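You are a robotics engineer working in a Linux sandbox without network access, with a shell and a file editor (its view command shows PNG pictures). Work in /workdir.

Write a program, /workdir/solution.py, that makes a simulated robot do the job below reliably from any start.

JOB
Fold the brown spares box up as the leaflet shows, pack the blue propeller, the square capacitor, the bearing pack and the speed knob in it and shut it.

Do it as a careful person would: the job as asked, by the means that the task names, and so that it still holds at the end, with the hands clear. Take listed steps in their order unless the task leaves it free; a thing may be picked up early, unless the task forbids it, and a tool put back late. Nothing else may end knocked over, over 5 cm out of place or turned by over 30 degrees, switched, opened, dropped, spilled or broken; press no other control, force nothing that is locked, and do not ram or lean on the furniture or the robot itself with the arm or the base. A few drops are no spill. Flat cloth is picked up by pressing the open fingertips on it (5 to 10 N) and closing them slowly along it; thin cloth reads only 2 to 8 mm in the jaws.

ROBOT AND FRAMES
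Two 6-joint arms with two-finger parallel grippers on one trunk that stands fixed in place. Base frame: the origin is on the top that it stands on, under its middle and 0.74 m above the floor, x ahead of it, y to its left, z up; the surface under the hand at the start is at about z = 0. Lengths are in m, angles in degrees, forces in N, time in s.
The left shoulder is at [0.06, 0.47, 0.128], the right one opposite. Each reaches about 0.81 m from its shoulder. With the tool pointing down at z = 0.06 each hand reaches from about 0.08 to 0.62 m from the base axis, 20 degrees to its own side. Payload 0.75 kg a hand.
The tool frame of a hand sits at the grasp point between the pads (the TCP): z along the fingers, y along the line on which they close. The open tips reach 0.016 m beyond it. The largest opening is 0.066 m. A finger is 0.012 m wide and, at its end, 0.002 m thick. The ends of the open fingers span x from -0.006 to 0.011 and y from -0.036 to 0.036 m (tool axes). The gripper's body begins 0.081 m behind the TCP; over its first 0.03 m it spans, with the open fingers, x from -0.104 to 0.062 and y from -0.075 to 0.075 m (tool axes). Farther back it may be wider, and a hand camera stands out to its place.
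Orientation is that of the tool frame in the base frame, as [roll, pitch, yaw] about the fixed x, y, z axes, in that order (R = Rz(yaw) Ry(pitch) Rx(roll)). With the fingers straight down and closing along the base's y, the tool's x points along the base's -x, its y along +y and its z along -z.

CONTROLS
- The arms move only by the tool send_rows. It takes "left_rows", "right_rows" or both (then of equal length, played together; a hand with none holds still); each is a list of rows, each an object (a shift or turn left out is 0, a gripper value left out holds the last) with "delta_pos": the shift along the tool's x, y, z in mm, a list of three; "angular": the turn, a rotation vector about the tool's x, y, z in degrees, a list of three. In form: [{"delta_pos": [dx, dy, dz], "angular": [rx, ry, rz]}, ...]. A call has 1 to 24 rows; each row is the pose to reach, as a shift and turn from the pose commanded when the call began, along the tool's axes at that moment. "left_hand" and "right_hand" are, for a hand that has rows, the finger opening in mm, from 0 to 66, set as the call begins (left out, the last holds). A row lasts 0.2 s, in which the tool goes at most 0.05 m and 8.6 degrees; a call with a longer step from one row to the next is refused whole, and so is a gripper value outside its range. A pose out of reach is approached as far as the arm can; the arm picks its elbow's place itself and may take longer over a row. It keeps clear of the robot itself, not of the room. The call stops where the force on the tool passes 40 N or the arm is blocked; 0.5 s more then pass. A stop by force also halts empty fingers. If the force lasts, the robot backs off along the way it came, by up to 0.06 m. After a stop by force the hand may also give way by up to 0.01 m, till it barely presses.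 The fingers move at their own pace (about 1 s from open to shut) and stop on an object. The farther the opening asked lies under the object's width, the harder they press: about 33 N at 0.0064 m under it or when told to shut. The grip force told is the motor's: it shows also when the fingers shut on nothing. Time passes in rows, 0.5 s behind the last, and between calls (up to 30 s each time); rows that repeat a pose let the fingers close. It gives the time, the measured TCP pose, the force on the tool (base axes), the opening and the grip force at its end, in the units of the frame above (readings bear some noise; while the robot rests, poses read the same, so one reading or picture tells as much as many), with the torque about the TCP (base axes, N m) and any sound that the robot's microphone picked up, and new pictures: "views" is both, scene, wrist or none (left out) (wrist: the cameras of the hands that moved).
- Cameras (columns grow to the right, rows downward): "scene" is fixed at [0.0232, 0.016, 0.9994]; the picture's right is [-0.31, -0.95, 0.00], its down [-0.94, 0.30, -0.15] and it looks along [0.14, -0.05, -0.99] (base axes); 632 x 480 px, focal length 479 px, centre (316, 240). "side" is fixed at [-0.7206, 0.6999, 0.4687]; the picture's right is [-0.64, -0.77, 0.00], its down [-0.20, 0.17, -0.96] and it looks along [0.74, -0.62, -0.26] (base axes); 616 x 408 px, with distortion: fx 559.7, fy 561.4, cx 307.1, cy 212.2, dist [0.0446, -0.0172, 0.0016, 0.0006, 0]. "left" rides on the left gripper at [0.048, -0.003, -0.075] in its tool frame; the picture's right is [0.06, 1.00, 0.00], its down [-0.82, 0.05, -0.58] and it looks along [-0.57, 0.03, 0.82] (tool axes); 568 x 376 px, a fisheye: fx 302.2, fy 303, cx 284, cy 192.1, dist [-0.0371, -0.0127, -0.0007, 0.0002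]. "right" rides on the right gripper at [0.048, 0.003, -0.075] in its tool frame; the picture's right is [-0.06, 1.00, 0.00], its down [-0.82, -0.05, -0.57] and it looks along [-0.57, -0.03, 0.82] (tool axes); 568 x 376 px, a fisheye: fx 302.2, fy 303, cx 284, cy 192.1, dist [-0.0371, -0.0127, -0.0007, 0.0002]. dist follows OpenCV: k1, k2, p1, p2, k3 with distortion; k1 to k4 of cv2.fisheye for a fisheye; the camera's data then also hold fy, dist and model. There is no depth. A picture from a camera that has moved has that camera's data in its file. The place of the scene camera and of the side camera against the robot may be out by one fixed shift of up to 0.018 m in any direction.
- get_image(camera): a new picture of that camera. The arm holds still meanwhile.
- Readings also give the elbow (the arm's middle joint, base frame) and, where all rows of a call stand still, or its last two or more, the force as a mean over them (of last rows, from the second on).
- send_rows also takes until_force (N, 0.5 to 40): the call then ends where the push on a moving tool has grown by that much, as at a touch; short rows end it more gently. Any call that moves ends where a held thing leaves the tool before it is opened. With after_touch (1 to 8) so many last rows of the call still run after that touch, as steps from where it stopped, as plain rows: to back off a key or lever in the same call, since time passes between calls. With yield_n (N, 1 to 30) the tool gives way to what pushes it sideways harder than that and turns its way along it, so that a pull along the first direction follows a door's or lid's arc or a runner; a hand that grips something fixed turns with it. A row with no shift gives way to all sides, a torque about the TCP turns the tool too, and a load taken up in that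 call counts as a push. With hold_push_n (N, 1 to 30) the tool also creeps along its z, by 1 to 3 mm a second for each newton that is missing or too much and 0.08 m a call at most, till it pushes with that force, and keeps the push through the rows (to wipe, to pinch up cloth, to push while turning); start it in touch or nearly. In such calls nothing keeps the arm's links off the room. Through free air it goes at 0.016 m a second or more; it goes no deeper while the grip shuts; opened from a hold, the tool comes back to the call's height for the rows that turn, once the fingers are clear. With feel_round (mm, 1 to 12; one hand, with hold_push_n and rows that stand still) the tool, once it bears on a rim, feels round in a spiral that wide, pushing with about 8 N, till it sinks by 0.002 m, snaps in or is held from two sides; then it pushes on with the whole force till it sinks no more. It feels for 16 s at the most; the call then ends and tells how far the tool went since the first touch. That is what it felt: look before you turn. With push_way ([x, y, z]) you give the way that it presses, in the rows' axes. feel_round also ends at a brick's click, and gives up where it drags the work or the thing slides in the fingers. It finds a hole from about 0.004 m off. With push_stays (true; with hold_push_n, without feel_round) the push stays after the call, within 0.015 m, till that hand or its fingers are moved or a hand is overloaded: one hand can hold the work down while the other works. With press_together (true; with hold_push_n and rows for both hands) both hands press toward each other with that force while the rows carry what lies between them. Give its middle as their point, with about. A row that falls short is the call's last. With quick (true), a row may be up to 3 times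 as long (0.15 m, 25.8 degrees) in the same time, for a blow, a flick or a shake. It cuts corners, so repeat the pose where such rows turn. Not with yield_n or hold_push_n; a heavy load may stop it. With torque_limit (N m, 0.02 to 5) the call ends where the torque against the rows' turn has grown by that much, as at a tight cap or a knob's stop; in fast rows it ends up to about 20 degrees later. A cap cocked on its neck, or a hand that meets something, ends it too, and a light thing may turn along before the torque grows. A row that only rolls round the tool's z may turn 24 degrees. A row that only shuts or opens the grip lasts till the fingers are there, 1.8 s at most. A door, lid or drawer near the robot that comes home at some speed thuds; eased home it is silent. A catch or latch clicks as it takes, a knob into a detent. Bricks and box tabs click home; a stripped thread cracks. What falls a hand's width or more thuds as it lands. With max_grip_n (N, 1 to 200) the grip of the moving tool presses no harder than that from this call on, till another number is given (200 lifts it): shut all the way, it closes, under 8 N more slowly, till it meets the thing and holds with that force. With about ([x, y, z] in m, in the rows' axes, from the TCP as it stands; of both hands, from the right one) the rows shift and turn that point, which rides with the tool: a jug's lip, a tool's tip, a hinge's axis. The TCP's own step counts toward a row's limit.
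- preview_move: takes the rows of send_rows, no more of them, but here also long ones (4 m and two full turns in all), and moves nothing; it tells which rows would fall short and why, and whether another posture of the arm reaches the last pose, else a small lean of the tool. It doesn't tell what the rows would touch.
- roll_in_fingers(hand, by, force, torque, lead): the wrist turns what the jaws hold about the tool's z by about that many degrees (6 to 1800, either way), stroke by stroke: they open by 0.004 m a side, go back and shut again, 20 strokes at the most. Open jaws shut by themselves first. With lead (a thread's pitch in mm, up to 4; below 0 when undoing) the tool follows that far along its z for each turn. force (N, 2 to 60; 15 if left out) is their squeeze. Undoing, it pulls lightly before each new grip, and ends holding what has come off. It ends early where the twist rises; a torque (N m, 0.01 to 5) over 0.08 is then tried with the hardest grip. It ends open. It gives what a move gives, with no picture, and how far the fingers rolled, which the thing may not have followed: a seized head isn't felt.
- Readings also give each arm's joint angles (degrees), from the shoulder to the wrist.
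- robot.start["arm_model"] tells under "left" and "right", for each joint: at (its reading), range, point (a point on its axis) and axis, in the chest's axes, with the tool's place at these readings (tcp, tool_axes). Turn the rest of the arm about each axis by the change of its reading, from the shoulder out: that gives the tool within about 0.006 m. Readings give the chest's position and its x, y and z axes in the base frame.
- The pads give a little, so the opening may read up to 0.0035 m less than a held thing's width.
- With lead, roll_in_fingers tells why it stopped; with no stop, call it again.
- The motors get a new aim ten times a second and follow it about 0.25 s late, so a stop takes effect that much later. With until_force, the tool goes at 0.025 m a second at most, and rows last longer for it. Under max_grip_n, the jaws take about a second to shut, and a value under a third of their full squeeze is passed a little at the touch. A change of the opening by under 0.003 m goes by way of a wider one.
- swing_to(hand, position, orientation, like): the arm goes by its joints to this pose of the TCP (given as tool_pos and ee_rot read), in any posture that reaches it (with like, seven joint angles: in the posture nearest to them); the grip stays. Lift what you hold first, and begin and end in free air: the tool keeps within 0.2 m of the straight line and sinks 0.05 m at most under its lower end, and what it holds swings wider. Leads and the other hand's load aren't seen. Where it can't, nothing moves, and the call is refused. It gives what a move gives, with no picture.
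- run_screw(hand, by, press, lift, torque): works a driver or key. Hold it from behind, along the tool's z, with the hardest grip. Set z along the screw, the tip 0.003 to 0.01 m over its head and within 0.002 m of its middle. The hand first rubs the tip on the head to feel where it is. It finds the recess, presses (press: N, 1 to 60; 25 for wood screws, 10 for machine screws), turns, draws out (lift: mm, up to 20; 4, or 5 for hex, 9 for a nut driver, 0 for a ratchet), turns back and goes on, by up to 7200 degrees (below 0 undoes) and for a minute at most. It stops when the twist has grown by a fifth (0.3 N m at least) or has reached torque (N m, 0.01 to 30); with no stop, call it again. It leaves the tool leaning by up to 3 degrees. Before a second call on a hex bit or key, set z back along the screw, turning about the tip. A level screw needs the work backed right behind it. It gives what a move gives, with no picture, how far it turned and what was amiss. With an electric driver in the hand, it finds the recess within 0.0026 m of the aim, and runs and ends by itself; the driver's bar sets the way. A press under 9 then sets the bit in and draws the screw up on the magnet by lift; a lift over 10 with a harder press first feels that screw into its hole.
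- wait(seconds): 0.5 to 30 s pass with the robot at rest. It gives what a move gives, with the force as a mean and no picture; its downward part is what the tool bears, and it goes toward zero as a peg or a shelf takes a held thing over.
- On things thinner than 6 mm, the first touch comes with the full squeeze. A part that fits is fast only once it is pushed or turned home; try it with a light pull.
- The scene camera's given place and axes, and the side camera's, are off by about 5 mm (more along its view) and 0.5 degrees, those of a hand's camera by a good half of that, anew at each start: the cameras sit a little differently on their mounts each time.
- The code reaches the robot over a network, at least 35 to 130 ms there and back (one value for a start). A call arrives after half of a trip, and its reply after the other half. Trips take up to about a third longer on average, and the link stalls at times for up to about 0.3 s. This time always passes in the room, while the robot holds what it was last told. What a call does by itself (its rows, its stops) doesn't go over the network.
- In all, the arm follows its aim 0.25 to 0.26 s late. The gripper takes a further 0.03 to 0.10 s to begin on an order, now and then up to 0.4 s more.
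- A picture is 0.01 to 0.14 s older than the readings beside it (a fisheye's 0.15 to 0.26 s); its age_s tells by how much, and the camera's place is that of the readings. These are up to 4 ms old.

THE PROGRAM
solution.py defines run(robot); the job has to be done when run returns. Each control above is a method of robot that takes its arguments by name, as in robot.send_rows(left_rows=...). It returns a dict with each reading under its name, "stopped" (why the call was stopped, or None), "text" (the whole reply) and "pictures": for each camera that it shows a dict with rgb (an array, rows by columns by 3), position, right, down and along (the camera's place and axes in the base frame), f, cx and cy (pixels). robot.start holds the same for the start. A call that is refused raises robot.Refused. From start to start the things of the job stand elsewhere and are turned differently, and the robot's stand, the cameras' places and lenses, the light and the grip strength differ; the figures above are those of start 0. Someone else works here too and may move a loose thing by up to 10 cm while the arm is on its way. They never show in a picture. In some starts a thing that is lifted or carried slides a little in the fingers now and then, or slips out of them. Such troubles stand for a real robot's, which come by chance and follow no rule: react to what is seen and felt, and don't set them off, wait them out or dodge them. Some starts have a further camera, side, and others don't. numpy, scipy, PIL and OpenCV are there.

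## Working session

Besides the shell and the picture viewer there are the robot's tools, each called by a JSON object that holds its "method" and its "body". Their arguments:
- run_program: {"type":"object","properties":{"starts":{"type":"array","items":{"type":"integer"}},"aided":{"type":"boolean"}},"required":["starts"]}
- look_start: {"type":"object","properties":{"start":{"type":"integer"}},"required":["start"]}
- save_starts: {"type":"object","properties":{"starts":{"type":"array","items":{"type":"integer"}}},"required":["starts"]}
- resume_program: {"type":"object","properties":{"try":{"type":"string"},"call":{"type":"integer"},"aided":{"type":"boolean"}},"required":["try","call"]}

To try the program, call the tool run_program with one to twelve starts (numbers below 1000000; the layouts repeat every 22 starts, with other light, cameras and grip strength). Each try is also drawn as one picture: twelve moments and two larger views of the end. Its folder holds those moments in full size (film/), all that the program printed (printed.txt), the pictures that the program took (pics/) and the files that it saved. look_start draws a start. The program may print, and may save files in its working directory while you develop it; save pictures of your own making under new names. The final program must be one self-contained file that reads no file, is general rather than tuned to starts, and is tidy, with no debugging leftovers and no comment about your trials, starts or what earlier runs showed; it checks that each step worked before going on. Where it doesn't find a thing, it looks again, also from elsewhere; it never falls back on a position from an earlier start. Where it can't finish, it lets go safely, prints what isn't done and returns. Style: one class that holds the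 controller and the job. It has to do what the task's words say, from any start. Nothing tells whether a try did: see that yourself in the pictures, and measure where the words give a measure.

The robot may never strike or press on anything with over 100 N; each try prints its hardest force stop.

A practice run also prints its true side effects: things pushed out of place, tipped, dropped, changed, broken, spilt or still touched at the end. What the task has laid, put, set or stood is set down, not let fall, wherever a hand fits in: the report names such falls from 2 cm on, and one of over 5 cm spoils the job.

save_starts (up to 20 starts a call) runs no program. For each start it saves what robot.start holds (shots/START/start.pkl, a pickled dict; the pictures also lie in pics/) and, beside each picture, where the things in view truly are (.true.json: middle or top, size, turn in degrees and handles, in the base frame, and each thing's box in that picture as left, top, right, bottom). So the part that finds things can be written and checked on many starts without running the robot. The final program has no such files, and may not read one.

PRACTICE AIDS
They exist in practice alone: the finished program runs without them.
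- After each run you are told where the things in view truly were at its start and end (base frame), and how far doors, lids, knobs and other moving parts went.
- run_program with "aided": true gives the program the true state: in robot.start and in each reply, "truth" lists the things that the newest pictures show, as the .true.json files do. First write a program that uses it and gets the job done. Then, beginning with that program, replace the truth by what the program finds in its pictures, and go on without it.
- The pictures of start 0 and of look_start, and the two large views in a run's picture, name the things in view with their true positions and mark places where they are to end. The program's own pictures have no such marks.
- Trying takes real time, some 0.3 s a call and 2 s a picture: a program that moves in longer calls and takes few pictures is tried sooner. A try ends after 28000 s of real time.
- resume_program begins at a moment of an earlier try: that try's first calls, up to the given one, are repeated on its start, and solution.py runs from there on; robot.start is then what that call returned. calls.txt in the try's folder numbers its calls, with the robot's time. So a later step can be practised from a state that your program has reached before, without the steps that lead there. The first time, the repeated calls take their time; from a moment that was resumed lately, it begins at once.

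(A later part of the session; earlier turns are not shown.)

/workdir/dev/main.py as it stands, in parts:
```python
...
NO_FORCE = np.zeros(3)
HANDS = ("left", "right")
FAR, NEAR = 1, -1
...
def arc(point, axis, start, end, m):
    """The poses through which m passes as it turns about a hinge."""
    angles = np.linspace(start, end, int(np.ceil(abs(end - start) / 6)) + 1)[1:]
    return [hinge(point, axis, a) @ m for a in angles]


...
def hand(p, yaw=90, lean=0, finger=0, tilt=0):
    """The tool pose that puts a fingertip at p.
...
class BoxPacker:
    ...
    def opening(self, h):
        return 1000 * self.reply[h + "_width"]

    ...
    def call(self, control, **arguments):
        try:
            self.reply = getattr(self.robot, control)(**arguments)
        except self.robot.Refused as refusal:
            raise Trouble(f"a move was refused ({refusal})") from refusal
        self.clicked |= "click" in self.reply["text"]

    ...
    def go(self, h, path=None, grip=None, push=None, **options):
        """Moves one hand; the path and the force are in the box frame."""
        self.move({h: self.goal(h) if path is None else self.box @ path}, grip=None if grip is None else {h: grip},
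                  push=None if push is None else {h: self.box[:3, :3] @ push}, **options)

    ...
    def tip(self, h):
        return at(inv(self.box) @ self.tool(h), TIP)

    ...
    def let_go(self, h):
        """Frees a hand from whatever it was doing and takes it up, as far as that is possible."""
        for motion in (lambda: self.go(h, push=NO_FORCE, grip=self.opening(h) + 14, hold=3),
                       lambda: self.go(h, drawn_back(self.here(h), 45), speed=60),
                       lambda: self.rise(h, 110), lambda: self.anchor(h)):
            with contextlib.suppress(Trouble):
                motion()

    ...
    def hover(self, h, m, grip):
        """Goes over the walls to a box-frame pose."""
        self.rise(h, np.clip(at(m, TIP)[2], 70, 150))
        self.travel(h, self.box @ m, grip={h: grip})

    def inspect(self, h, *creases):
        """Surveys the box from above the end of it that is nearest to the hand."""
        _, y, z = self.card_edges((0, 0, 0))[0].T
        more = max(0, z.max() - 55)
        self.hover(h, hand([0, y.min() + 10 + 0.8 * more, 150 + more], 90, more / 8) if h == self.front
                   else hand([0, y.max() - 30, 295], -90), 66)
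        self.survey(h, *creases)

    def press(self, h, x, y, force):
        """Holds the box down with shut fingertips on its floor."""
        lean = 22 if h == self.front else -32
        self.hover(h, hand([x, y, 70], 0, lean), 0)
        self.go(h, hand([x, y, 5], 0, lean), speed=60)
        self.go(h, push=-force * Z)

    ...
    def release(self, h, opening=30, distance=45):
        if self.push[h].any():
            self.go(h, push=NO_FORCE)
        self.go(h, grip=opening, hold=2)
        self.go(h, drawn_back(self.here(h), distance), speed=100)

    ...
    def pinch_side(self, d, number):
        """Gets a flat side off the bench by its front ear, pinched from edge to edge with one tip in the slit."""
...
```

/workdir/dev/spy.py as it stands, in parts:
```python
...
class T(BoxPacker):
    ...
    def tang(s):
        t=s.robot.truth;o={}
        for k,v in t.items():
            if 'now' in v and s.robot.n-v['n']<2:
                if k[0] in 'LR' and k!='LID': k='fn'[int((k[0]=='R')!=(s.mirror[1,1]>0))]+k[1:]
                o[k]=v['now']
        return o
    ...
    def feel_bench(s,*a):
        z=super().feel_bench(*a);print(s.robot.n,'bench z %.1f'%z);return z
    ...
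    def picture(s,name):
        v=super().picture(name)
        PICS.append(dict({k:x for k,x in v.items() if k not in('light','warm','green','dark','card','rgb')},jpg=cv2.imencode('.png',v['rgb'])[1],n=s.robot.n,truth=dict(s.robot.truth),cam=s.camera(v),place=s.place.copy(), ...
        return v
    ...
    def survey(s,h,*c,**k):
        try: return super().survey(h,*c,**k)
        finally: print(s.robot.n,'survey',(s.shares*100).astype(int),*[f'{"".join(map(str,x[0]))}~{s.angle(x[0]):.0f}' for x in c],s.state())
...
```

{"method": "run_program", "body": {"starts": [124,126,130], "aided": true}}

```text
start 124: the program ran to its end; ended at 486 s after 333 calls; force stops 0; side effects: spares box is still touched; picture: runs/083_start124/film.png
truly, at the start (base frame, m): brown spares box middle [0.164, 0.018, 0.002], turned 0.0 degrees; blue propeller middle [0.086, -0.275, 0.01], turned -154.0 degrees; brown spares box inside top [0.164, 0.019, 0.003], turned 0.0 degrees; square capacitor middle [0.224, -0.311, 0.009], turned 24.0 degrees; bearing pack middle [0.316, -0.22, 0.009], turned -132.0 degrees; speed knob middle [0.283, -0.428, 0.009], turned -167.0 degrees; brown spares box lid flap middle [0.165, 0.313, 0.002], turned to 0.0 degrees (shut 90.0, open 0.0); brown spares box right lid wing middle [0.265, 0.222, 0.002], turned to 0.0 degrees (shut 90.0, open 0.0); brown spares box lid middle [0.165, 0.219, 0.002], turned to 0.0 degrees (shut 90.0, open 0.0); brown spares box inner wall middle [0.163, -0.14, 0.002], turned to 0.0 degrees (shut 90.0, open 0.0); brown spares box right front ear middle [0.274, -0.088, 0.002], turned to -0.0 degrees (shut 90.0, open 0.0); brown spares box right back ear middle [0.275, 0.12, 0.002],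 turned to 0.0 degrees (shut 90.0, open 0.0); brown spares box wall top middle [0.163, -0.113, 0.002], turned to -0.0 degrees (shut 90.0, open 0.0); brown spares box front wall middle [0.163, -0.085, 0.002], turned to -0.0 degrees (shut 90.0, open 0.0)
truly, at the end (base frame, m): brown spares box middle [0.186, -0.028, 0.001], turned 3.0 degrees; blue propeller middle [0.0, -0.274, 0.01], turned -155.0 degrees; brown spares box inside top [0.186, -0.026, 0.003], turned 3.0 degrees; square capacitor middle [0.224, -0.311, 0.009], turned 24.0 degrees; bearing pack middle [0.295, -0.299, 0.009], turned -132.0 degrees; speed knob middle [0.283, -0.428, 0.009], turned -167.0 degrees; brown spares box back wall middle [0.18, 0.075, 0.002], turned to 0.2 degrees (shut 90.0, open 0.0); brown spares box left back ear middle [0.09, 0.069, 0.025], turned to -0.8 degrees (shut 90.0, open 0.0); brown spares box left side middle [0.097, -0.033, 0.025], turned to 83.0 degrees (shut 90.0, open 0.0); brown spares box right back ear middle [0.27, 0.08, 0.025], turned to -0.7 degrees (shut 90.0, open 0.0); brown spares box right side middle [0.275, -0.023, 0.025], turned to 82.5 degrees (shut 90.0, open 0.0); brown spares box lid middle [0.174, 0.173, 0.002], turned to -0.2 degrees (shut 90.0, open 0.0); brown spares box left lid wing middle [0.074, 0.17, 0.002], turned to 0.1 degrees (shut 90.0, open 0.0); brown spares box inner wall middle [0.195, -0.185, 0.002], turned to 0.1 degrees (shut 90.0, open 0.0); brown spares box front wall middle [0.192, -0.131, 0.002], turned to -0.0 degrees (shut 90.0, open 0.0); brown spares box wall top middle [0.194, -0.159, 0.002], turned to -0.1 degrees (shut 90.0, open 0.0)
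truly, parts that move: brown spares box lid flap turns from 90 (shut) to 0 (open) degrees: 0 at the start, 0 to 0 on the way, -0 at the end; brown spares box right lid wing turns from 90 (shut) to 0 (open) degrees: 0 at the start, 0 to 0.2 on the way, 0.1 at the end; brown spares box lid turns from 90 (shut) to 0 (open) degrees: 0 at the start, -0.2 to 0.1 on the way, -0.2 at the end; brown spares box inner wall turns from 90 (shut) to 0 (open) degrees: 0 at the start, 0 to 0.2 on the way, 0.1 at the end; brown spares box right front ear turns from 90 (shut) to 0 (open) degrees: -0 at the start, -11.4 to 2.1 on the way, -0.7 at the end; brown spares box right back ear turns from 90 (shut) to 0 (open) degrees: 0 at the start, -11.4 to 0.2 on the way, -0.7 at the end; brown spares box wall top turns from 90 (shut) to 0 (open) degrees: -0 at the start, -0.1 to -0 on the way, -0.1 at the end; brown spares box front wall turns from 90 (shut) to 0 (open) degrees: -0 at the start, -0.2 to 0.8 on the way, -0 at the end

start 126: the program ran to its end; ended at 689 s after 480 calls; force stops 0; side effects: spares box is still touched; picture: runs/083_start126/film.png
truly, at the start (base frame, m): brown spares box middle [0.221, 0.089, 0.002], turned 26.0 degrees; blue propeller middle [0.028, -0.161, 0.01], turned -81.0 degrees; brown spares box inside top [0.22, 0.091, 0.003], turned 26.0 degrees; square capacitor middle [0.136, -0.086, 0.009], turned 145.0 degrees; bearing pack middle [0.288, -0.227, 0.009], turned -33.0 degrees; speed knob middle [0.154, -0.274, 0.009], turned -125.0 degrees; brown spares box front wall middle [0.267, -0.004, 0.002], turned to -0.0 degrees (shut 90.0, open 0.0); brown spares box wall top middle [0.279, -0.028, 0.002], turned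 to -0.0 degrees (shut 90.0, open 0.0); brown spares box inner wall middle [0.291, -0.052, 0.002], turned to 0.0 degrees (shut 90.0, open 0.0); brown spares box right front ear middle [0.366, 0.044, 0.002], turned to -0.0 degrees (shut 90.0, open 0.0); brown spares box left front ear middle [0.168, -0.054, 0.002], turned to -0.0 degrees (shut 90.0, open 0.0); brown spares box right side middle [0.32, 0.138, 0.002], turned to 0.0 degrees (shut 90.0, open 0.0); brown spares box left side middle [0.122, 0.04, 0.002], turned to 0.0 degrees (shut 90.0, open 0.0); brown spares box back wall middle [0.175, 0.182, 0.002], turned to -0.0 degrees (shut 90.0, open 0.0); brown spares box right back ear middle [0.275, 0.23, 0.002], turned to 0.0 degrees (shut 90.0, open 0.0); brown spares box left back ear middle [0.076, 0.132, 0.002], turned to 0.0 degrees (shut 90.0, open 0.0)
truly, at the end (base frame, m): brown spares box middle [0.187, -0.013, 0.001], turned 6.0 degrees; blue propeller middle [0.213, -0.343, 0.01], turned -76.0 degrees; brown spares box inside top [0.187, -0.011, 0.003], turned 6.0 degrees; square capacitor middle [0.06, -0.269, 0.009], turned 141.0 degrees; bearing pack middle [0.319, -0.274, 0.009], turned -34.0 degrees; speed knob middle [0.276, -0.353, 0.009], turned -125.0 degrees; brown spares box back wall middle [0.177, 0.09, 0.002], turned to 0.2 degrees (shut 90.0, open 0.0); brown spares box left back ear middle [0.087, 0.08, 0.025], turned to -0.9 degrees (shut 90.0, open 0.0); brown spares box left side middle [0.098, -0.022, 0.025], turned to 82.0 degrees (shut 90.0, open 0.0); brown spares box right back ear middle [0.267, 0.098, 0.025], turned to -0.7 degrees (shut 90.0, open 0.0); brown spares box right side middle [0.277, -0.004, 0.025], turned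 to 81.0 degrees (shut 90.0, open 0.0); brown spares box lid middle [0.167, 0.187, 0.002], turned to -0.2 degrees (shut 90.0, open 0.0); brown spares box left lid wing middle [0.067, 0.18, 0.002], turned to 0.3 degrees (shut 90.0, open 0.0); brown spares box inner wall middle [0.203, -0.17, 0.002], turned to 0.1 degrees (shut 90.0, open 0.0); brown spares box front wall middle [0.198, -0.116, 0.002], turned to -0.0 degrees (shut 90.0, open 0.0); brown spares box wall top middle [0.2, -0.143, 0.002], turned to -0.1 degrees (shut 90.0, open 0.0)
truly, parts that move: brown spares box front wall turns from 90 (shut) to 0 (open) degrees: -0 at the start, -0.1 to 0.6 on the way, -0 at the end; brown spares box wall top turns from 90 (shut) to 0 (open) degrees: -0 at the start, -0.2 to -0 on the way, -0.1 at the end; brown spares box inner wall turns from 90 (shut) to 0 (open) degrees: 0 at the start, 0 to 0.2 on the way, 0.1 at the end; brown spares box right front ear turns from 90 (shut) to 0 (open) degrees: -0 at the start, -6.7 to 12.4 on the way, -0.8 at the end; brown spares box left front ear turns from 90 (shut) to 0 (open) degrees: -0 at the start, -8.7 to 4.2 on the way, -0.8 at the end; brown spares box right side turns from 90 (shut) to 0 (open) degrees: 0 at the start, 0 to 137.8 on the way, 81 at the end; brown spares box left side turns from 90 (shut) to 0 (open) degrees: 0 at the start, 0 to 138.7 on the way, 82 at the end; brown spares box back wall turns from 90 (shut) to 0 (open) degrees: -0 at the start, -0 to 0.3 on the way, 0.2 at the end

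start 130: the program ran to its end; ended at 588 s after 415 calls; force stops 0; side effects: spares box is still touched; picture: runs/083_start130/film.png
truly, at the start (base frame, m): brown spares box middle [0.185, -0.105, 0.002], turned -177.0 degrees; blue propeller middle [0.222, 0.179, 0.01], turned -109.0 degrees; brown spares box inside top [0.185, -0.107, 0.003], turned -177.0 degrees; square capacitor middle [0.105, 0.199, 0.009], turned -108.0 degrees; bearing pack middle [0.047, 0.314, 0.009], turned 74.0 degrees; speed knob middle [0.389, 0.176, 0.009], turned 27.0 degrees; brown spares box left lid wing middle [0.295, -0.305, 0.002], turned to 0.0 degrees (shut 90.0, open 0.0); brown spares box lid flap middle [0.198, -0.399, 0.002], turned to 0.0 degrees (shut 90.0, open 0.0); brown spares box lid middle [0.194, -0.306, 0.002], turned to 0.0 degrees (shut 90.0, open 0.0); brown spares box left back ear middle [0.3, -0.203, 0.002], turned to 0.0 degrees (shut 90.0, open 0.0); brown spares box back wall middle [0.19, -0.208, 0.002], turned to -0.0 degrees (shut 90.0, open 0.0); brown spares box right lid wing middle [0.094, -0.313, 0.002], turned to 0.0 degrees (shut 90.0, open 0.0); leaflet middle [0.489, -0.1, 0.133], turned -79.0 degrees; marker pen middle [0.53, 0.35, 0.009], turned -78.0 degrees; brown spares box inner wall middle [0.178, 0.053, 0.002], turned to 0.0 degrees (shut 90.0, open 0.0); brown spares box left side middle [0.296, -0.1, 0.002], turned to 0.0 degrees (shut 90.0, open 0.0)
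truly, at the end (base frame, m): brown spares box middle [0.183, 0.033, 0.001], turned 176.0 degrees; blue propeller middle [0.236, 0.328, 0.01], turned -108.0 degrees; brown spares box inside top [0.183, 0.031, 0.003], turned 176.0 degrees; square capacitor middle [0.168, 0.305, 0.009], turned -106.0 degrees; bearing pack middle [0.047, 0.314, 0.009], turned 74.0 degrees; speed knob middle [0.389, 0.176, 0.009], turned 27.0 degrees; brown spares box back wall middle [0.177, -0.07, 0.002], turned to 0.2 degrees (shut 90.0, open 0.0); brown spares box right back ear middle [0.087, -0.064, 0.025], turned to -0.8 degrees (shut 90.0, open 0.0); brown spares box right side middle [0.094, 0.039, 0.025], turned to 82.4 degrees (shut 90.0, open 0.0); brown spares box left back ear middle [0.267, -0.075, 0.025], turned to -0.7 degrees (shut 90.0, open 0.0); brown spares box left side middle [0.273, 0.027, 0.025], turned to 81.7 degrees (shut 90.0, open 0.0); brown spares box lid middle [0.171, -0.168, 0.002], turned to -0.2 degrees (shut 90.0, open 0.0); brown spares box inner wall middle [0.193, 0.19, 0.002], turned to 0.2 degrees (shut 90.0, open 0.0); brown spares box right lid wing middle [0.07, -0.165, 0.002], turned to 0.4 degrees (shut 90.0, open 0.0); brown spares box wall top middle [0.192, 0.163, 0.002], turned to -0.1 degrees (shut 90.0, open 0.0); brown spares box front wall middle [0.19, 0.136, 0.002], turned to -0.0 degrees (shut 90.0, open 0.0)
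truly, parts that move: brown spares box left lid wing turns from 90 (shut) to 0 (open) degrees: 0 at the start, 0 to 0.4 on the way, 0.3 at the end; brown spares box lid flap turns from 90 (shut) to 0 (open) degrees: 0 at the start, 0 to 0 on the way, -0 at the end; brown spares box lid turns from 90 (shut) to 0 (open) degrees: 0 at the start, -0.3 to 0.1 on the way, -0.2 at the end; brown spares box left back ear turns from 90 (shut) to 0 (open) degrees: 0 at the start, -9.3 to 0.4 on the way, -0.7 at the end; brown spares box back wall turns from 90 (shut) to 0 (open) degrees: -0 at the start, -0 to 0.4 on the way, 0.2 at the end; brown spares box right lid wing turns from 90 (shut) to 0 (open) degrees: 0 at the start, 0 to 0.5 on the way, 0.4 at the end; brown spares box inner wall turns from 90 (shut) to 0 (open) degrees: 0 at the start, 0 to 0.3 on the way, 0.2 at the end; brown spares box left side turns from 90 (shut) to 0 (open) degrees: 0 at the start, 0 to 139 on the way, 81.7 at the end
```

```bash
cd /workdir && tools/o | grep -v "^  *\[" | grep -v calib | cut -c1-170
```

```text
== 083_start124
== 0 find the flat box @46 t=69 real=51
61 search prop 154/5 [7. 2. 4.] capa 161/5 [ 2.5  3.5 -4. ] pack 166/5 [ 3.5  5.5 -3. ] knob 168/5 [6.5 3.5 2. ]
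64 locate blue propeller [  93.  -274.5   90. ] [150] err [7.  0.5 4. ]
82 locate bearing pack [ 318.  -214.5   45. ] [167] err [ 2.   5.5 -3. ]
113 search prop 149/5 [6. 1. 5.] capa 159/5 [2.5 3.5 1. ] pack 169/5 [ 2.   3.5 -3. ] knob 168/5 [6.5 2.  2. ]
== 1 make room for it @113 t=160 real=115
118 survey [97 97] err [-0.5  1.1  0.3] 
131 anchor left [-3.6  1.1 -0.7] 0.9s nk:864/find_blank:631/stand_back:439/stand_by:435/travel:410
140 survey [97 97] err [0.3 1.4 0.3] 
== 2 slide it between the arms @188 t=281 real=190
193 survey [97 97] side1~0 err [0.3 1.  0.4] 
199 anchor right [1.9 2.5 1. ] 0.9s sides:1002/fold_side:974/pinch_side:948/hover:897/travel:410
203 survey [94 97] err [0.  1.4 0.4] 
205 bench z -0.1
212 paused tip [ 105.2 -130.8    7.5] d [-3.5  2.2  0.1] w 0.0 F5 err [-1.3  1.1 -0.5] 
Trying again, because the ear is not between the fingers [fold_sides:1002/fold_side:974/pinch_side:959].
   TEXT 213 ['stopped in row 1 (right hand): the held thing left the tool; the commanded pose is now the'] fold_sides:1002/let_go:418 [0.2, -0.3, 4.9] [0.3, 0.2, -1.7]
217 anchor left [ 0.6 -1.8  7.1] 0.8s fold_sides:1002/let_go:418
224 anchor right [-2.6 -1.8  0.4] 0.8s ld_sides:1002/fold_side:971/inspect:903/hover:897/travel:410
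227 survey [97 97] side1~0 err [0.3 1.2 0.4] 
229 anchor left [-0.1  0.3 -4. ] 0.8s fold_sides:1002/fold_side:972/press:910/hover:897/travel:410
237 survey [94 97] err [0.3 1.4 0.5] 
239 bench z -0.2
246 paused tip [ 108.6 -136.4    7. ] d [-0.2 -1.9 -0.2] w 33.3 F6 err [0.1 1.3 0.4] fS=17
250 paused tip [ 107.6 -136.2   10.7] d [ 0.1 -1.7 -0.4] w 33.3 F5 err [0.  1.4 0.3] fS=27
254 paused tip [ 106.2 -136.5   13.6] d [ 0.5 -2.  -0.7] w 33.3 F3 err [0.1 1.3 0.2] fS=35
258 paused tip [ 104.5 -136.6   15.9] d [ 0.5 -2.1 -0.5] w 33.0 F2 err [0.  1.3 0.2] fS=42
270 paused tip [ 35.4 -44.   26. ] d [3.5 1.  2. ] w 52.8 F9 err [0.3 1.1 0.3] fFE=-11 fBE=-11 fS=140
277 survey [97 98] side1~84 err [0.  1.  0.4] fBE=-1 fS=83
282 survey [96 98] side-1~-0 err [0.  1.1 0.4] 
293 survey [93 98] err [0.2 0.6 0.5] 
295 bench z -0.4
302 paused tip [-108.  -131.     7.3] d [0.8 2.  0.3] w 35.8 F3 err [0.7 0.8 0.8] nS=18
306 paused tip [-107.3 -130.8   10.7] d [ 0.2  2.2 -0.2] w 35.8 F3 err [0.7 0.8 0.9] nS=27
310 paused tip [-106.1 -130.6   14.1] d [-0.2  2.4  0.1] w 35.8 F3 err [0.8 0.8 1. ] nS=36
314 paused tip [-104.  -130.7   16.4] d [0.2 2.3 0.1] w 35.8 F2 err [0.8 0.8 1.1] nS=43
326 paused tip [-35.7 -42.   24.7] d [-3.8  3.   0.7] w 53.1 F12 err [0.2 0.5 1. ] fFE=-1 nBE=-12 nFE=-12 nS=140
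333 survey [96 98] side-1~84 err [0.  1.2 0.4] nBE=-1 nS=83
== 3 fold the sides up @333 t=485 real=345
== 083_start126
== 0 find the flat box @43 t=68 real=47
58 search prop 148/5 [0.5 0.5 6. ] capa 142/5 [-1.  -2.5  5. ] pack 169/5 [-1.5 -2.5 -2. ] knob 166/5 [ 0.5 -0.5  0. ]
61 locate blue propeller [  27. -159.   45.] [146] err [-1.  2.  6.]
79 locate bearing pack [ 286.5 -229.5  145. ] [171] err [-1.5 -2.5 -2. ]
97 locate square capacitor [135. -87. 140.] [142] err [-1. -1. -5.]
115 locate speed knob [ 153.  -274.5    0. ] [164] err [-1.  -0.5  0. ]
146 search prop 147/5 [ 0. -2.  6.] capa 161/5 [-3. -1. -1.] pack 137/5 [  3.5  -9.5 -86. ] knob 156/5 [ 1.5 -1.   0. ]
== 1 make room for it @146 t=212 real=138
151 survey [96 97] err [ 0.2 -1.7  0.1] 
155 anchor left [-0.6 -0.3 -3. ] 0.8s position_blank:888/slide_blank:876/travel:410
174 survey [97 97] err [-0.2 -2.1  0.1] 
== 2 slide it between the arms @225 t=344 real=224
230 survey [97 97] side1~-0 err [-1.9 -3.2 -0.1] 
240 survey [94 97] err [-1.9 -3.2 -0.1] 
242 bench z -0.1
249 paused tip [ 103.2 -130.8    6.7] d [-5.5  2.2 -0.7] w 0.0 F4 err [-5.9 -3.4 -2.3] 
Trying again, because the ear is not between the fingers [fold_sides:1002/fold_side:974/pinch_side:959].
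   TEXT 250 ['stopped in row 1 (right hand): the held thing left the tool; the commanded pose is now the'] fold_sides:1002/let_go:418 [-0.3, -2.5, 4.1] [0.6, 0.6, 0.0]
254 anchor left [ 1.3 -1.3  5.8] 0.8s fold_sides:1002/let_go:418
264 survey [97 96] side1~2 err [-2.  -3.  -0.1] 
274 survey [94 97] err [-2.1 -3.1 -0.1] 
276 bench z -0.2
283 paused tip [ 108.5 -135.4    6.7] d [-0.3 -0.9 -0.6] w 34.0 F6 err [-2.4 -3.1 -0.3] fS=18
287 paused tip [ 107.4 -136.    10.5] d [-0.1 -1.5 -0.6] w 33.5 F5 err [-2.4 -3.1 -0.3] fFE=3 fS=24
291 paused tip [ 102.3 -134.2   12.8] d [-3.4  0.3 -1.4] w 8.8 F1 err [-4.1 -3.  -1.2] fFE=12 fS=0
Trying again, because the ear is not between the fingers [fold_sides:1002/fold_side:974/pinch_side:959].
   TEXT 293 ['stopped in row 3 (right hand): the held thing left the tool; the commanded pose is now the'] fold_sides:1002/let_go:418 [-2.6, 3.5, 1.6] [0.5, 0.3, 0.0]
296 anchor left [2.3 1.7 3.1] 0.8s fold_sides:1002/let_go:418
306 survey [97 97] side1~6 err [-1.9 -3.3 -0.1] fS=6
316 survey [94 97] err [-1.9 -3.2 -0.1] fFE=0
318 bench z 0.1
325 paused tip [ 108.4 -130.2    8. ] d [-0.4  1.3  0.5] w 37.3 F6 err [-1.8 -3.3 -0. ] fS=24
329 paused tip [ 106.9 -130.1   11.8] d [-0.4  1.4  0.4] w 37.1 F6 err [-1.8 -3.2 -0. ] fS=34
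333 paused tip [ 104.7 -130.3   15.4] d [-0.8  1.2  0.9] w 37.1 F5 err [-1.7 -3.2 -0. ] fS=43
337 paused tip [ 103.4 -131.    16.7] d [-0.4  0.5  0. ] w 36.9 F4 err [-1.7 -3.1 -0. ] fS=49
349 paused tip [ 36.2 -44.8  26.7] d [4.3 0.2 2.7] w 52.9 F8 err [-1.4 -3.1  0.1] fFE=-7 fS=138 fBE=-7
356 survey [96 97] side1~83 err [-1.8 -3.3 -0.1] fS=81 fBE=-1
361 survey [96 97] side-1~0 err [-1.9 -3.3 -0.1] 
372 survey [94 96] err [-2.3 -3.1 -0.2] 
374 bench z -0.1
381 paused tip [-104.9 -131.9    8.3] d [3.9 1.1 1. ] w 0.0 F3 err [ 1.6 -1.9  2.1] 
Trying again, because the ear is not between the fingers [fold_sides:1002/fold_side:974/pinch_side:959].
   TEXT 382 ['stopped in row 1 (right hand): the held thing left the tool; the commanded pose is now the'] fold_sides:1002/let_go:418 [0.2, -1.0, 3.9] [-0.8, -2.6, 0.5]
386 anchor left [ 1.8 -2.3  5.4] 0.9s fold_sides:1002/let_go:418
396 survey [97 97] side-1~1 err [-1.7 -3.2 -0.1] fFE=-1
406 survey [94 97] err [-2.2 -2.8 -0.1] 
408 bench z 0.3
415 paused tip [-108.3 -134.3    8. ] d [0.4 0.2 0.2] w 34.7 F3 err [-1.4 -2.4  0.3] nS=17
   TEXT 416 ['stopped in row 3 (right hand): the held thing left the tool; the commanded pose is now the'] fold_sides:1002/fold_side:974/pinch_side:960 [-2.1, 2.5, 3.7] [
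Trying again, because stopped in row 3 (right hand): the held thing left the tool; [fold_sides:1002/fold_side:974/pinch_side:960].
430 survey [97 98] side-1~5 err [-1.6 -3.1 -0.1] nS=4
440 survey [93 97] err [-2.1 -2.9 -0.2] 
442 bench z 0.1
449 paused tip [-108.6 -131.2    7.7] d [0.1 0.3 0.2] w 36.4 F5 err [-1.7 -2.7  0.1] nS=21
453 paused tip [-107.6 -131.7   10.8] d [-0.2 -0.2 -0.5] w 36.2 F4 err [-1.6 -2.7  0.2] nS=29
457 paused tip [-106.2 -131.8   14. ] d [-0.6 -0.3 -0.4] w 36.2 F5 err [-1.6 -2.8  0.2] nS=37
461 paused tip [-104. -132.   17.] d [-0.1 -0.5  0.3] w 36.0 F5 err [-1.6 -2.8  0.3] nFE=3 nS=44
473 paused tip [-37.  -41.7  25.6] d [-5.2  3.3  1.6] w 53.5 F10 err [-1.9 -2.8  0.2] nFE=-9 nS=139 nBE=-9
480 survey [96 98] side-1~82 err [-1.6 -3.4 -0.1] nS=82 nBE=-1
== 3 fold the sides up @480 t=689 real=486
== 083_start130
== 0 find the flat box @43 t=63 real=50
70 search prop 153/9 [ 4.5 -1.  -4. ] capa 141/9 [ 4.5 -0.5 -3. ] pack 162/9 [ 4. -1. -6.] knob 171/9 [2.5 6.5 2. ]
73 locate blue propeller [ 228. -180.  105.] [149] err [ 6. -1. -4.]
91 locate square capacitor [ 109.5 -198.   105. ] [170] err [ 4.5  1.  -3. ]
134 search prop 148/9 [10. -2. -3.] capa 154/9 [ 6.   0.5 -1. ] pack 163/9 [ 2.5 -1.  -6. ] knob 171/9 [2.5 6.5 2. ]
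== 1 make room for it @134 t=189 real=138
139 survey [95 94] err [0.9 1.  0.1] 
162 survey [97 96] err [2.1 1.3 0.2] 
184 survey [97 94] err [2.5 1.2 0.3] 
== 2 slide it between the arms @232 t=346 real=239
237 survey [97 96] side1~0 err [5.  0.2 0.3] 
247 survey [94 95] err [5.1 0.7 0.4] 
249 bench z 2.4
256 paused tip [ 108.4 -132.3    9.3] d [ 0.4  0.7 -0.4] w 36.6 F7 err [5.1 0.4 0.2] fS=17
   TEXT 257 ['stopped in row 3 (left hand): the held thing left the tool; the commanded pose is now the '] fold_sides:1002/fold_side:974/pinch_side:960 [1.0, -0.4, 0.6] [
Trying again, because stopped in row 3 (left hand): the held thing left the tool;  [fold_sides:1002/fold_side:974/pinch_side:960].
261 anchor left [0.4 1.7 2.6] 0.8s fold_sides:1002/let_go:418
271 survey [97 93] side1~4 err [5.2 0.3 0.3] fS=3
281 survey [93 94] err [5.2 0.6 0.3] 
283 bench z 1.8
290 paused tip [ 107.8 -134.     8.8] d [-0.4  0.5 -0.4] w 35.9 F7 err [5.1 0.5 0.2] fS=21
294 paused tip [ 106.8 -134.3   12.4] d [ 0.3  0.2 -0.5] w 35.5 F6 err [5.2 0.5 0.2] fS=30
298 paused tip [ 104.9 -134.6   15.8] d [ 0.4 -0.1 -0. ] w 35.5 F3 err [5.3 0.4 0.2] fS=38
302 paused tip [ 103.5 -134.6   17.6] d [ 0.9 -0.1 -0.4] w 35.5 F4 err [5.3 0.3 0.2] fS=45
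314 paused tip [ 35.8 -44.1  27.2] d [4.  0.9 3.2] w 52.2 F9 err [5.9 0.3 0.3] fBE=-9 fS=139 fFE=-9
321 survey [96 94] side1~83 err [5.  0.4 0.2] fBE=-1 fS=82
326 survey [96 94] side-1~-0 err [5.1 0.4 0.3] 
337 survey [93 94] err [ 4.9 -0.3  0.2] 
339 bench z 0.3
346 paused tip [-108.1 -131.5    7.9] d [0.6 1.5 0.2] w 36.6 F3 err [ 4.9 -0.4  0.3] nS=18
350 paused tip [-107.5 -131.8   11.2] d [-0.2  1.2 -0.3] w 36.3 F3 err [ 5.1 -0.4  0.4] nS=27
   TEXT 351 ['stopped in row 3 (left hand): the held thing left the tool; the commanded pose is now the '] fold_sides:1002/fold_side:974/pinch_side:960 [1.2, -1.1, -1.3] 
Trying again, because stopped in row 3 (left hand): the held thing left the tool;  [fold_sides:1002/fold_side:974/pinch_side:960].
365 survey [97 92] side-1~8 err [5.1 0.3 0.3] nS=9 fFE=-1
375 survey [93 94] err [ 4.6 -0.3  0.3] 
377 bench z 0.1
384 paused tip [-108.  -132.3    8.4] d [0.7 2.2 0.8] w 36.3 F3 err [ 4.9 -0.2  0.4] nS=27
388 paused tip [-106.5 -132.3   12.5] d [0.8 2.2 1.2] w 36.3 F2 err [ 5.  -0.2  0.5] nS=37
392 paused tip [-104.9 -132.5   15.2] d [0.7 2.  0.7] w 36.3 F2 err [ 4.9 -0.   0.6] nS=46
396 paused tip [-103.2 -132.4   17.5] d [0.6 2.1 0.8] w 36.3 F3 err [4.9 0.  0.6] nS=53
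408 paused tip [-35.7 -42.1  26.2] d [-3.8  2.9  2.2] w 53.3 F10 err [ 4.5 -0.1  0.4] nBE=-10 nFE=-10 nS=139
415 survey [96 98] side-1~82 err [5.  0.4 0.3] nBE=-1 nS=82
== 3 fold the sides up @415 t=588 real=430
09:39:16
```

```bash
cd /workdir && cat >> dev/spy.py <<'EOF'
def pinches(n=0):
    def f(s):
        for d in (FAR,NEAR):
            s.inspect(s.front,(('side',FAR),20,0,96));s.press(s.back,15*d,55,20)
            try: s.pinch_side(d,n)
            except Trouble as t: print(t);[s.let_go(h) for h in HANDS]
    return f
EOF
tools/m "3,2,load='083_start126',extra=pinches(),watch=['pinch_side']"
```

```text
(no output)
```

{"method": "resume_program", "body": {"try": "083_start126", "call": 225, "aided": true}}

```text
start 126: the program ran to its end; ended at 429 s after 81 calls; force stops 0; side effects: none; picture: runs/084_start126/film.png
truly, at the start (base frame, m): brown spares box middle [0.221, 0.089, 0.002], turned 26.0 degrees; blue propeller middle [0.028, -0.161, 0.01], turned -81.0 degrees; brown spares box inside top [0.22, 0.091, 0.003], turned 26.0 degrees; square capacitor middle [0.136, -0.086, 0.009], turned 145.0 degrees; bearing pack middle [0.288, -0.227, 0.009], turned -33.0 degrees; speed knob middle [0.154, -0.274, 0.009], turned -125.0 degrees; brown spares box front wall middle [0.267, -0.004, 0.002], turned to -0.0 degrees (shut 90.0, open 0.0); brown spares box wall top middle [0.279, -0.028, 0.002], turned to -0.0 degrees (shut 90.0, open 0.0); brown spares box inner wall middle [0.291, -0.052, 0.002], turned to 0.0 degrees (shut 90.0, open 0.0); brown spares box right front ear middle [0.366, 0.044, 0.002], turned to -0.0 degrees (shut 90.0, open 0.0); brown spares box left front ear middle [0.168, -0.054,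 0.002], turned to -0.0 degrees (shut 90.0, open 0.0); brown spares box right side middle [0.32, 0.138, 0.002], turned to 0.0 degrees (shut 90.0, open 0.0); brown spares box left side middle [0.122, 0.04, 0.002], turned to 0.0 degrees (shut 90.0, open 0.0); brown spares box back wall middle [0.175, 0.182, 0.002], turned to -0.0 degrees (shut 90.0, open 0.0); brown spares box right back ear middle [0.275, 0.23, 0.002], turned to 0.0 degrees (shut 90.0, open 0.0); brown spares box left back ear middle [0.076, 0.132, 0.002], turned to 0.0 degrees (shut 90.0, open 0.0)
truly, at the end (base frame, m): brown spares box middle [0.188, -0.025, 0.002], turned 6.0 degrees; blue propeller middle [0.213, -0.343, 0.01], turned -76.0 degrees; brown spares box inside top [0.188, -0.023, 0.003], turned 6.0 degrees; square capacitor middle [0.06, -0.269, 0.009], turned 141.0 degrees; bearing pack middle [0.319, -0.274, 0.009], turned -34.0 degrees; speed knob middle [0.276, -0.353, 0.009], turned -125.0 degrees; brown spares box back wall middle [0.178, 0.078, 0.002], turned to -0.0 degrees (shut 90.0, open 0.0); brown spares box left front ear middle [0.089, -0.14, 0.002], turned to 1.0 degrees (shut 90.0, open 0.0); brown spares box wall top middle [0.202, -0.155, 0.002], turned to -0.2 degrees (shut 90.0, open 0.0); brown spares box inner wall middle [0.205, -0.181, 0.002], turned to 0.2 degrees (shut 90.0, open 0.0); brown spares box front wall middle [0.199, -0.127, 0.002], turned to 0.2 degrees (shut 90.0, open 0.0); brown spares box left back ear middle [0.068, 0.066, 0.002], turned to 0.3 degrees (shut 90.0, open 0.0); brown spares box lid middle [0.167, 0.176, 0.002], turned to -0.0 degrees (shut 90.0, open 0.0); brown spares box right back ear middle [0.287, 0.089, 0.003], turned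 to 0.2 degrees (shut 90.0, open 0.0); brown spares box left side middle [0.078, -0.036, 0.002], turned to 0.2 degrees (shut 90.0, open 0.0); brown spares box right side middle [0.298, -0.013, 0.002], turned to 2.2 degrees (shut 90.0, open 0.0)
truly, parts that move: brown spares box front wall turns from 90 (shut) to 0 (open) degrees: -0 at the start, -0.1 to 0.4 on the way, 0.2 at the end; brown spares box wall top turns from 90 (shut) to 0 (open) degrees: -0 at the start, -0.2 to -0 on the way, -0.2 at the end; brown spares box inner wall turns from 90 (shut) to 0 (open) degrees: 0 at the start, 0 to 0.2 on the way, 0.2 at the end; brown spares box right front ear turns from 90 (shut) to 0 (open) degrees: -0 at the start, -0.2 to 1.1 on the way, 1 at the end; brown spares box left front ear turns from 90 (shut) to 0 (open) degrees: -0 at the start, -0.1 to 1 on the way, 1 at the end; brown spares box right side turns from 90 (shut) to 0 (open) degrees: 0 at the start, 0 to 16 on the way, 2.2 at the end; brown spares box left side turns from 90 (shut) to 0 (open) degrees: 0 at the start, 0 to 0.2 on the way, 0.2 at the end; brown spares box back wall turns from 90 (shut) to 0 (open) degrees: -0 at the start, -0 to 0.2 on the way, -0 at the end
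```

```bash
cd /workdir && tools/o | cut -c1-150; ls runs/$(ls runs | tail -1)/pics | grep right.png | tr '\n' ' '
```

```text
== 084_start126
230 survey [97 97] side1~-0 err [-2.  -3.1 -0.1] 
239 pinch_side:949 tip [ 114.8 -144.4   32. ] d [ 0.8 -0.4  2. ] w 43.9 F2 err [-1.7 -3.4 -0.1] 
242 survey [94 97] err [-2.  -3.1 -0.1] 
244 bench z -0.2
247 pinch_side:952 tip [ 108.8 -135.     0.4] d [-0.7 -2.  -0.4] w 44.1 F7 err [-2.  -3.1 -0.1] 
250 pinch_side:954 tip [ 109.2 -134.6   -0.1] d [-0.3 -1.6  0.1] w 43.7 F9 err [-2.  -3.1 -0.1] 
253 pinch_side:955 tip [ 109.7 -134.6   -0.2] d [ 0.2 -1.6  0. ] w 34.6 F7 err [-2.5 -3.2 -0.4] 
256 pinch_side:960 tip [ 109.2 -134.9    5.9] d [ 0.4 -1.9 -1.4] w 34.0 F5 err [-2.6 -3.2 -0.4] fS=16
259 paused tip [ 109.2 -134.9    6.2] d [ 0.4 -1.9 -1.1] w 34.0 F5 err [-2.6 -3.2 -0.4] 
   TEXT 260 ['stopped in row 3 (right hand): the held thing left the tool; the commanded pose is now the'] pinch_side:960 [0.5, 1.0, 1.5] [-2.0, -2.6,
stopped in row 3 (right hand): the held thing left the tool; [pinch_side:960]
264 anchor left [ 1.1 -0.8  5. ] 0.8s let_go:418
268 anchor right [0.2 0.3 3. ] 0.8s let_go:418
274 survey [97 97] side1~2 err [-1.9 -3.3 -0.1] fS=2
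283 pinch_side:949 tip [-115.8 -144.6   31.4] d [-1.8 -0.6  1.4] w 43.9 F2 err [-1.8 -3.3 -0.1] 
286 survey [94 97] err [-2.3 -2.8 -0.1] 
288 bench z -0.0
291 pinch_side:952 tip [-107.8 -133.1    2.3] d [ 1.7 -0.1  1.3] w 43.9 F3 err [-2.3 -2.8 -0.2] 
294 pinch_side:954 tip [-110.2 -130.9    0.8] d [-0.7  2.1  0.8] w 43.9 F2 err [-2.3 -2.8 -0.2] 
297 pinch_side:955 tip [-109.2 -131.2    0.5] d [0.3 1.8 0.5] w 36.9 F5 err [-2.  -2.6  0.1] 
   TEXT 298 ['stopped in row 3 (right hand): the held thing left the tool; the commanded pose is now the'] pinch_side:960 [-0.2, 1.7, 3.8] [1.6, 1.0, 
stopped in row 3 (right hand): the held thing left the tool; [pinch_side:960]
302 anchor left [ 0.6 -0.7  3.1] 1.0s let_go:418
09:43:32
266_right.png 275_right.png 278_right.png 283_right.png 286_right.png 289_right.png 292_right.png 295_right.png 310_right.png 319_right.png 322_right.png 327_right.png 330_right.png 333_right.png 
```

```bash
cd /workdir && tools/v -c 130,60,430,200 -s 2.2 -n 2 283_right 289_right 292_right 327_right 330_right 333_right
```

```text
/workdir/runs/084_start126 6 (924, 1320, 3)
```

View /workdir/view/a.png

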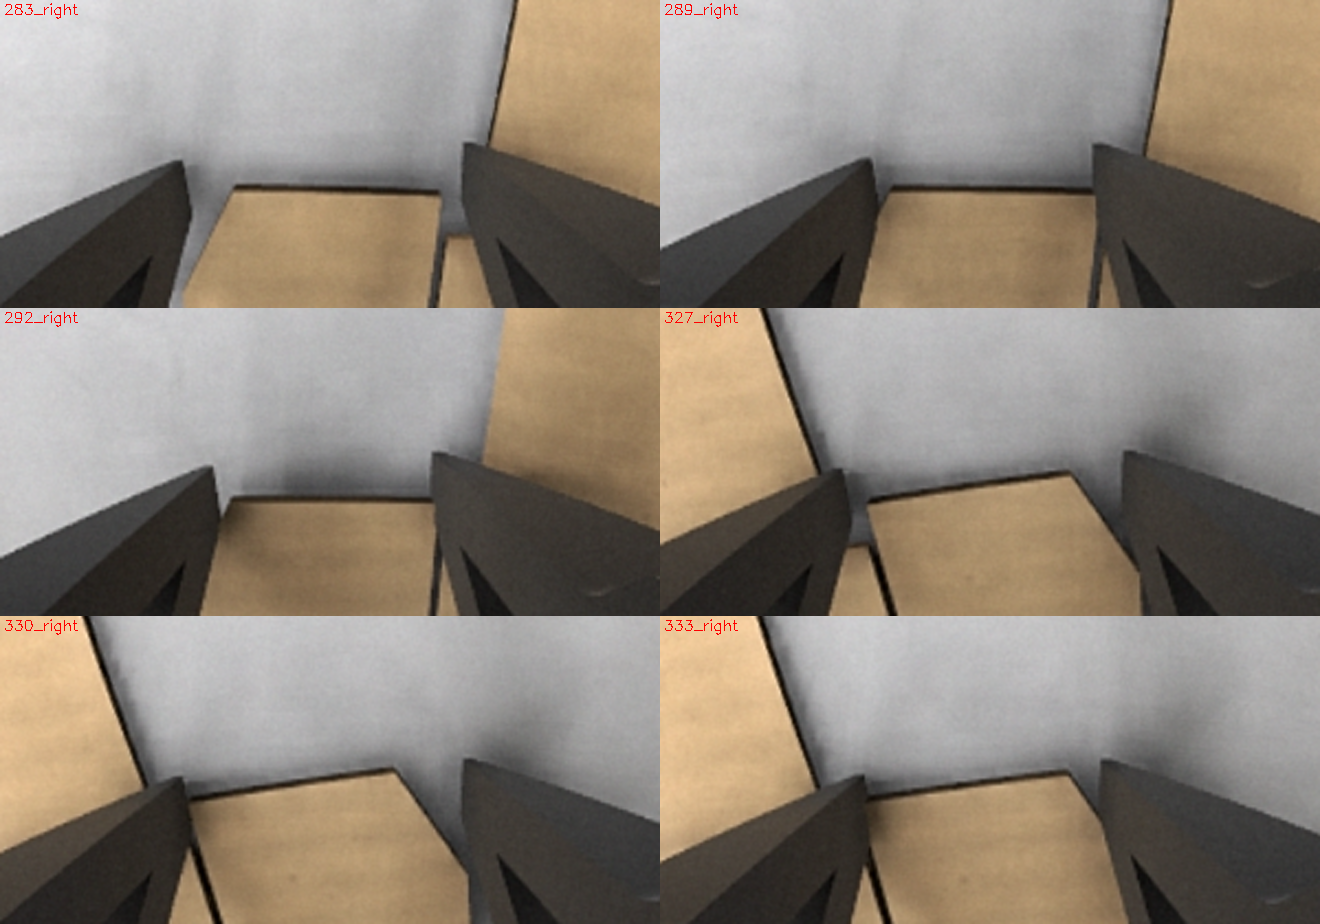

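```bash
cd /workdir && cat >> dev/spy.py <<'EOF'
def pinch_test(cases):
    # each case: side, y, squeeze; small lift only, then side is pressed flat again
    def f(s):
        h=s.front;s.inspect(h);s.press(s.back,0,55,20)
        for d,y,N,top in cases:
            ear=lambda x,y,z:hand([d*x,y,z],90+5*d)
            s.hover(h,ear(114,-144,70),44);s.go(h,ear(114,-144,30));BoxPacker.survey(s,h)
            z=BoxPacker.feel_bench(s,h,ear(114,-144,0))
            s.go(h,[ear(114,-144,z+1.8),ear(109,-142,z+1.8),ear(109,-137,z+1.5),ear(109.5,y,z+1)],speed=15,push=-d*X)
            s.go(h,ear(109.5,y,z),push=-2*Z)
            s.call('send_rows',**{h+'_rows':[{}]*7,h+'_hand':0,'max_grip_n':N});k='fS' if d>0 else 'nS'
            out=f"d{d} y{y} N{N} start{s.tang().get(k)} tip{s.tip(h)-[0,0,z]} w{s.opening(h):.1f} G{s.reply[h+'_gripper_force']}"
            cr,m=([d*86.5,0,1.5],-d*Y),ear(109.5,y,z+.3)
            try:
                s.go(h,arc(*cr,0,top,m),push=NO_FORCE,carrying=True,hold=1);s.picture(h);out+=f" -> w{s.opening(h):.1f} {s.tang().get(k)}"
                s.go(h,arc(*cr,top,0,m))
            except Trouble as t: out+=' SLIP '+str(t)[:18];s.go(s.back,push=-20*Z)
            s.release(h,42,40);s.picture(h);print(out,'rest',s.tang().get(k))
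    return f
EOF
tools/m "3,2,load='083_start126',extra=pinch_test([(d,-133,N,14) for N in (200,18,12,8,200,18,12,8) for d in (1,-1)])"
```

```text
(no output)
```

{"method": "resume_program", "body": {"try": "083_start126", "call": 225, "aided": true}}

```text
start 126: the program ran to its end; ended at 707 s after 294 calls; force stops 0; side effects: spares box is still touched; picture: runs/085_start126/film.png
truly, at the start (base frame, m): brown spares box middle [0.221, 0.089, 0.002], turned 26.0 degrees; blue propeller middle [0.028, -0.161, 0.01], turned -81.0 degrees; brown spares box inside top [0.22, 0.091, 0.003], turned 26.0 degrees; square capacitor middle [0.136, -0.086, 0.009], turned 145.0 degrees; bearing pack middle [0.288, -0.227, 0.009], turned -33.0 degrees; speed knob middle [0.154, -0.274, 0.009], turned -125.0 degrees; brown spares box front wall middle [0.267, -0.004, 0.002], turned to -0.0 degrees (shut 90.0, open 0.0); brown spares box wall top middle [0.279, -0.028, 0.002], turned to -0.0 degrees (shut 90.0, open 0.0); brown spares box inner wall middle [0.291, -0.052, 0.002], turned to 0.0 degrees (shut 90.0, open 0.0); brown spares box right front ear middle [0.366, 0.044, 0.002], turned to -0.0 degrees (shut 90.0, open 0.0); brown spares box left front ear middle [0.168, -0.054, 0.002], turned to -0.0 degrees (shut 90.0, open 0.0); brown spares box right side middle [0.32, 0.138, 0.002], turned to 0.0 degrees (shut 90.0, open 0.0); brown spares box left side middle [0.122, 0.04, 0.002], turned to 0.0 degrees (shut 90.0, open 0.0); brown spares box back wall middle [0.175, 0.182, 0.002], turned to -0.0 degrees (shut 90.0, open 0.0); brown spares box right back ear middle [0.275, 0.23, 0.002], turned to 0.0 degrees (shut 90.0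, open 0.0); brown spares box left back ear middle [0.076, 0.132, 0.002], turned to 0.0 degrees (shut 90.0, open 0.0)
truly, at the end (base frame, m): brown spares box middle [0.185, -0.034, 0.001], turned 3.0 degrees; blue propeller middle [0.213, -0.343, 0.01], turned -76.0 degrees; brown spares box inside top [0.185, -0.033, 0.003], turned 3.0 degrees; square capacitor middle [0.06, -0.269, 0.009], turned 141.0 degrees; bearing pack middle [0.319, -0.274, 0.009], turned -34.0 degrees; speed knob middle [0.276, -0.353, 0.009], turned -125.0 degrees; brown spares box back wall middle [0.18, 0.069, 0.002], turned to 0.1 degrees (shut 90.0, open 0.0); brown spares box left front ear middle [0.08, -0.144, 0.002], turned to 0.6 degrees (shut 90.0, open 0.0); brown spares box wall top middle [0.191, -0.165, 0.002], turned to -0.2 degrees (shut 90.0, open 0.0); brown spares box inner wall middle [0.192, -0.192, 0.002], turned to 0.3 degrees (shut 90.0, open 0.0); brown spares box front wall middle [0.19, -0.138, 0.002], turned to -0.0 degrees (shut 90.0, open 0.0); brown spares box right back ear middle [0.29, 0.073, 0.002], turned to 0.2 degrees (shut 90.0, open 0.0); brown spares box left back ear middle [0.07, 0.063, 0.002], turned to 0.3 degrees (shut 90.0, open 0.0); brown spares box right side middle [0.295, -0.029, 0.002], turned to 1.0 degrees (shut 90.0, open 0.0); brown spares box left side middle [0.074, -0.04, 0.002], turned to 0.9 degrees (shut 90.0, open 0.0); brown spares box lid middle [0.175, 0.167, 0.002], turned to -0.1 degrees (shut 90.0, open 0.0)
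truly, parts that move: brown spares box front wall turns from 90 (shut) to 0 (open) degrees: -0 at the start, -0 to 0.6 on the way, -0 at the end; brown spares box wall top turns from 90 (shut) to 0 (open) degrees: -0 at the start, -0.3 to -0 on the way, -0.2 at the end; brown spares box inner wall turns from 90 (shut) to 0 (open) degrees: 0 at the start, 0 to 0.3 on the way, 0.3 at the end; brown spares box right front ear turns from 90 (shut) to 0 (open) degrees: -0 at the start, -0.1 to 2.2 on the way, 0.1 at the end; brown spares box left front ear turns from 90 (shut) to 0 (open) degrees: -0 at the start, -0 to 3.2 on the way, 0.6 at the end; brown spares box right side turns from 90 (shut) to 0 (open) degrees: 0 at the start, 0 to 13.5 on the way, 1 at the end; brown spares box left side turns from 90 (shut) to 0 (open) degrees: 0 at the start, 0 to 13.4 on the way, 0.9 at the end; brown spares box back wall turns from 90 (shut) to 0 (open) degrees: -0 at the start, -0 to 0.2 on the way, 0.1 at the end
```

```bash
cd /workdir && tools/o | grep -v "anchor\|TEXT" | cut -c1-150
```

```text
== 085_start126
230 survey [97 97] err [-2.  -3.1 -0.1] 
d1 y-133 N200 start0.1 tip[ 109.2 -132.4    0.1] w36.0 G22.1 -> w35.5 12.9 rest 0.1
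d-1 y-133 N200 start0.2 tip[-108.9 -131.4    0.2] w36.5 G21.9 -> w36.0 13.3 rest 0.1
d1 y-133 N18 start0.1 tip[ 109.2 -133.5   -0.2] w35.6 G17.3 -> w35.1 12.6 rest 0.1
d-1 y-133 N18 start0.1 tip[-108.7 -131.7    0.2] w36.9 G16.6 -> w36.2 12.1 rest 0.1
d1 y-133 N12 start0.1 tip[ 109.  -133.5   -0.2] w35.8 G10.0 -> w35.3 11.3 rest 0.1
d-1 y-133 N12 start0.1 tip[-109.7 -131.7    0.1] w36.9 G10.1 -> w32.6 0.1 SLIP a move was refused rest 0.1
d1 y-133 N8 start0.1 tip[ 109.1 -132.5    0.1] w36.9 G6.6 SLIP stopped in row 4 ( rest 0.6
d-1 y-133 N8 start0.0 tip[-108.7 -132.4    0.1] w37.1 G6.1 SLIP stopped in row 4 ( rest 0.5
d1 y-133 N200 start0.6 tip[ 108.6 -133.1   -0. ] w35.8 G21.8 -> w35.3 13.5 rest 0.1
d-1 y-133 N200 start0.5 tip[-109.1 -131.4   -0. ] w36.5 G22.1 -> w35.8 13.4 rest 0.1
d1 y-133 N18 start0.1 tip[ 109.1 -131.1    0.1] w37.1 G16.3 -> w36.4 11.7 rest 0.1
d-1 y-133 N18 start0.0 tip[-108.6 -131.8    0. ] w36.5 G16.1 -> w36.0 12.2 rest 0.1
d1 y-133 N12 start0.1 tip[ 108.9 -132.3    0. ] w36.9 G10.0 -> w36.2 11.2 rest 0.1
d-1 y-133 N12 start0.1 tip[-109.1 -131.7    0. ] w37.1 G10.6 SLIP stopped in row 4 ( rest 0.1
d1 y-133 N8 start0.1 tip[ 108.9 -132.5    0. ] w37.1 G6.3 SLIP stopped in row 4 ( rest 1.1
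d-1 y-133 N8 start0.1 tip[-109.5 -131.4    0.2] w37.4 G6.4 SLIP stopped in row 4 ( rest 0.9
09:49:26
```

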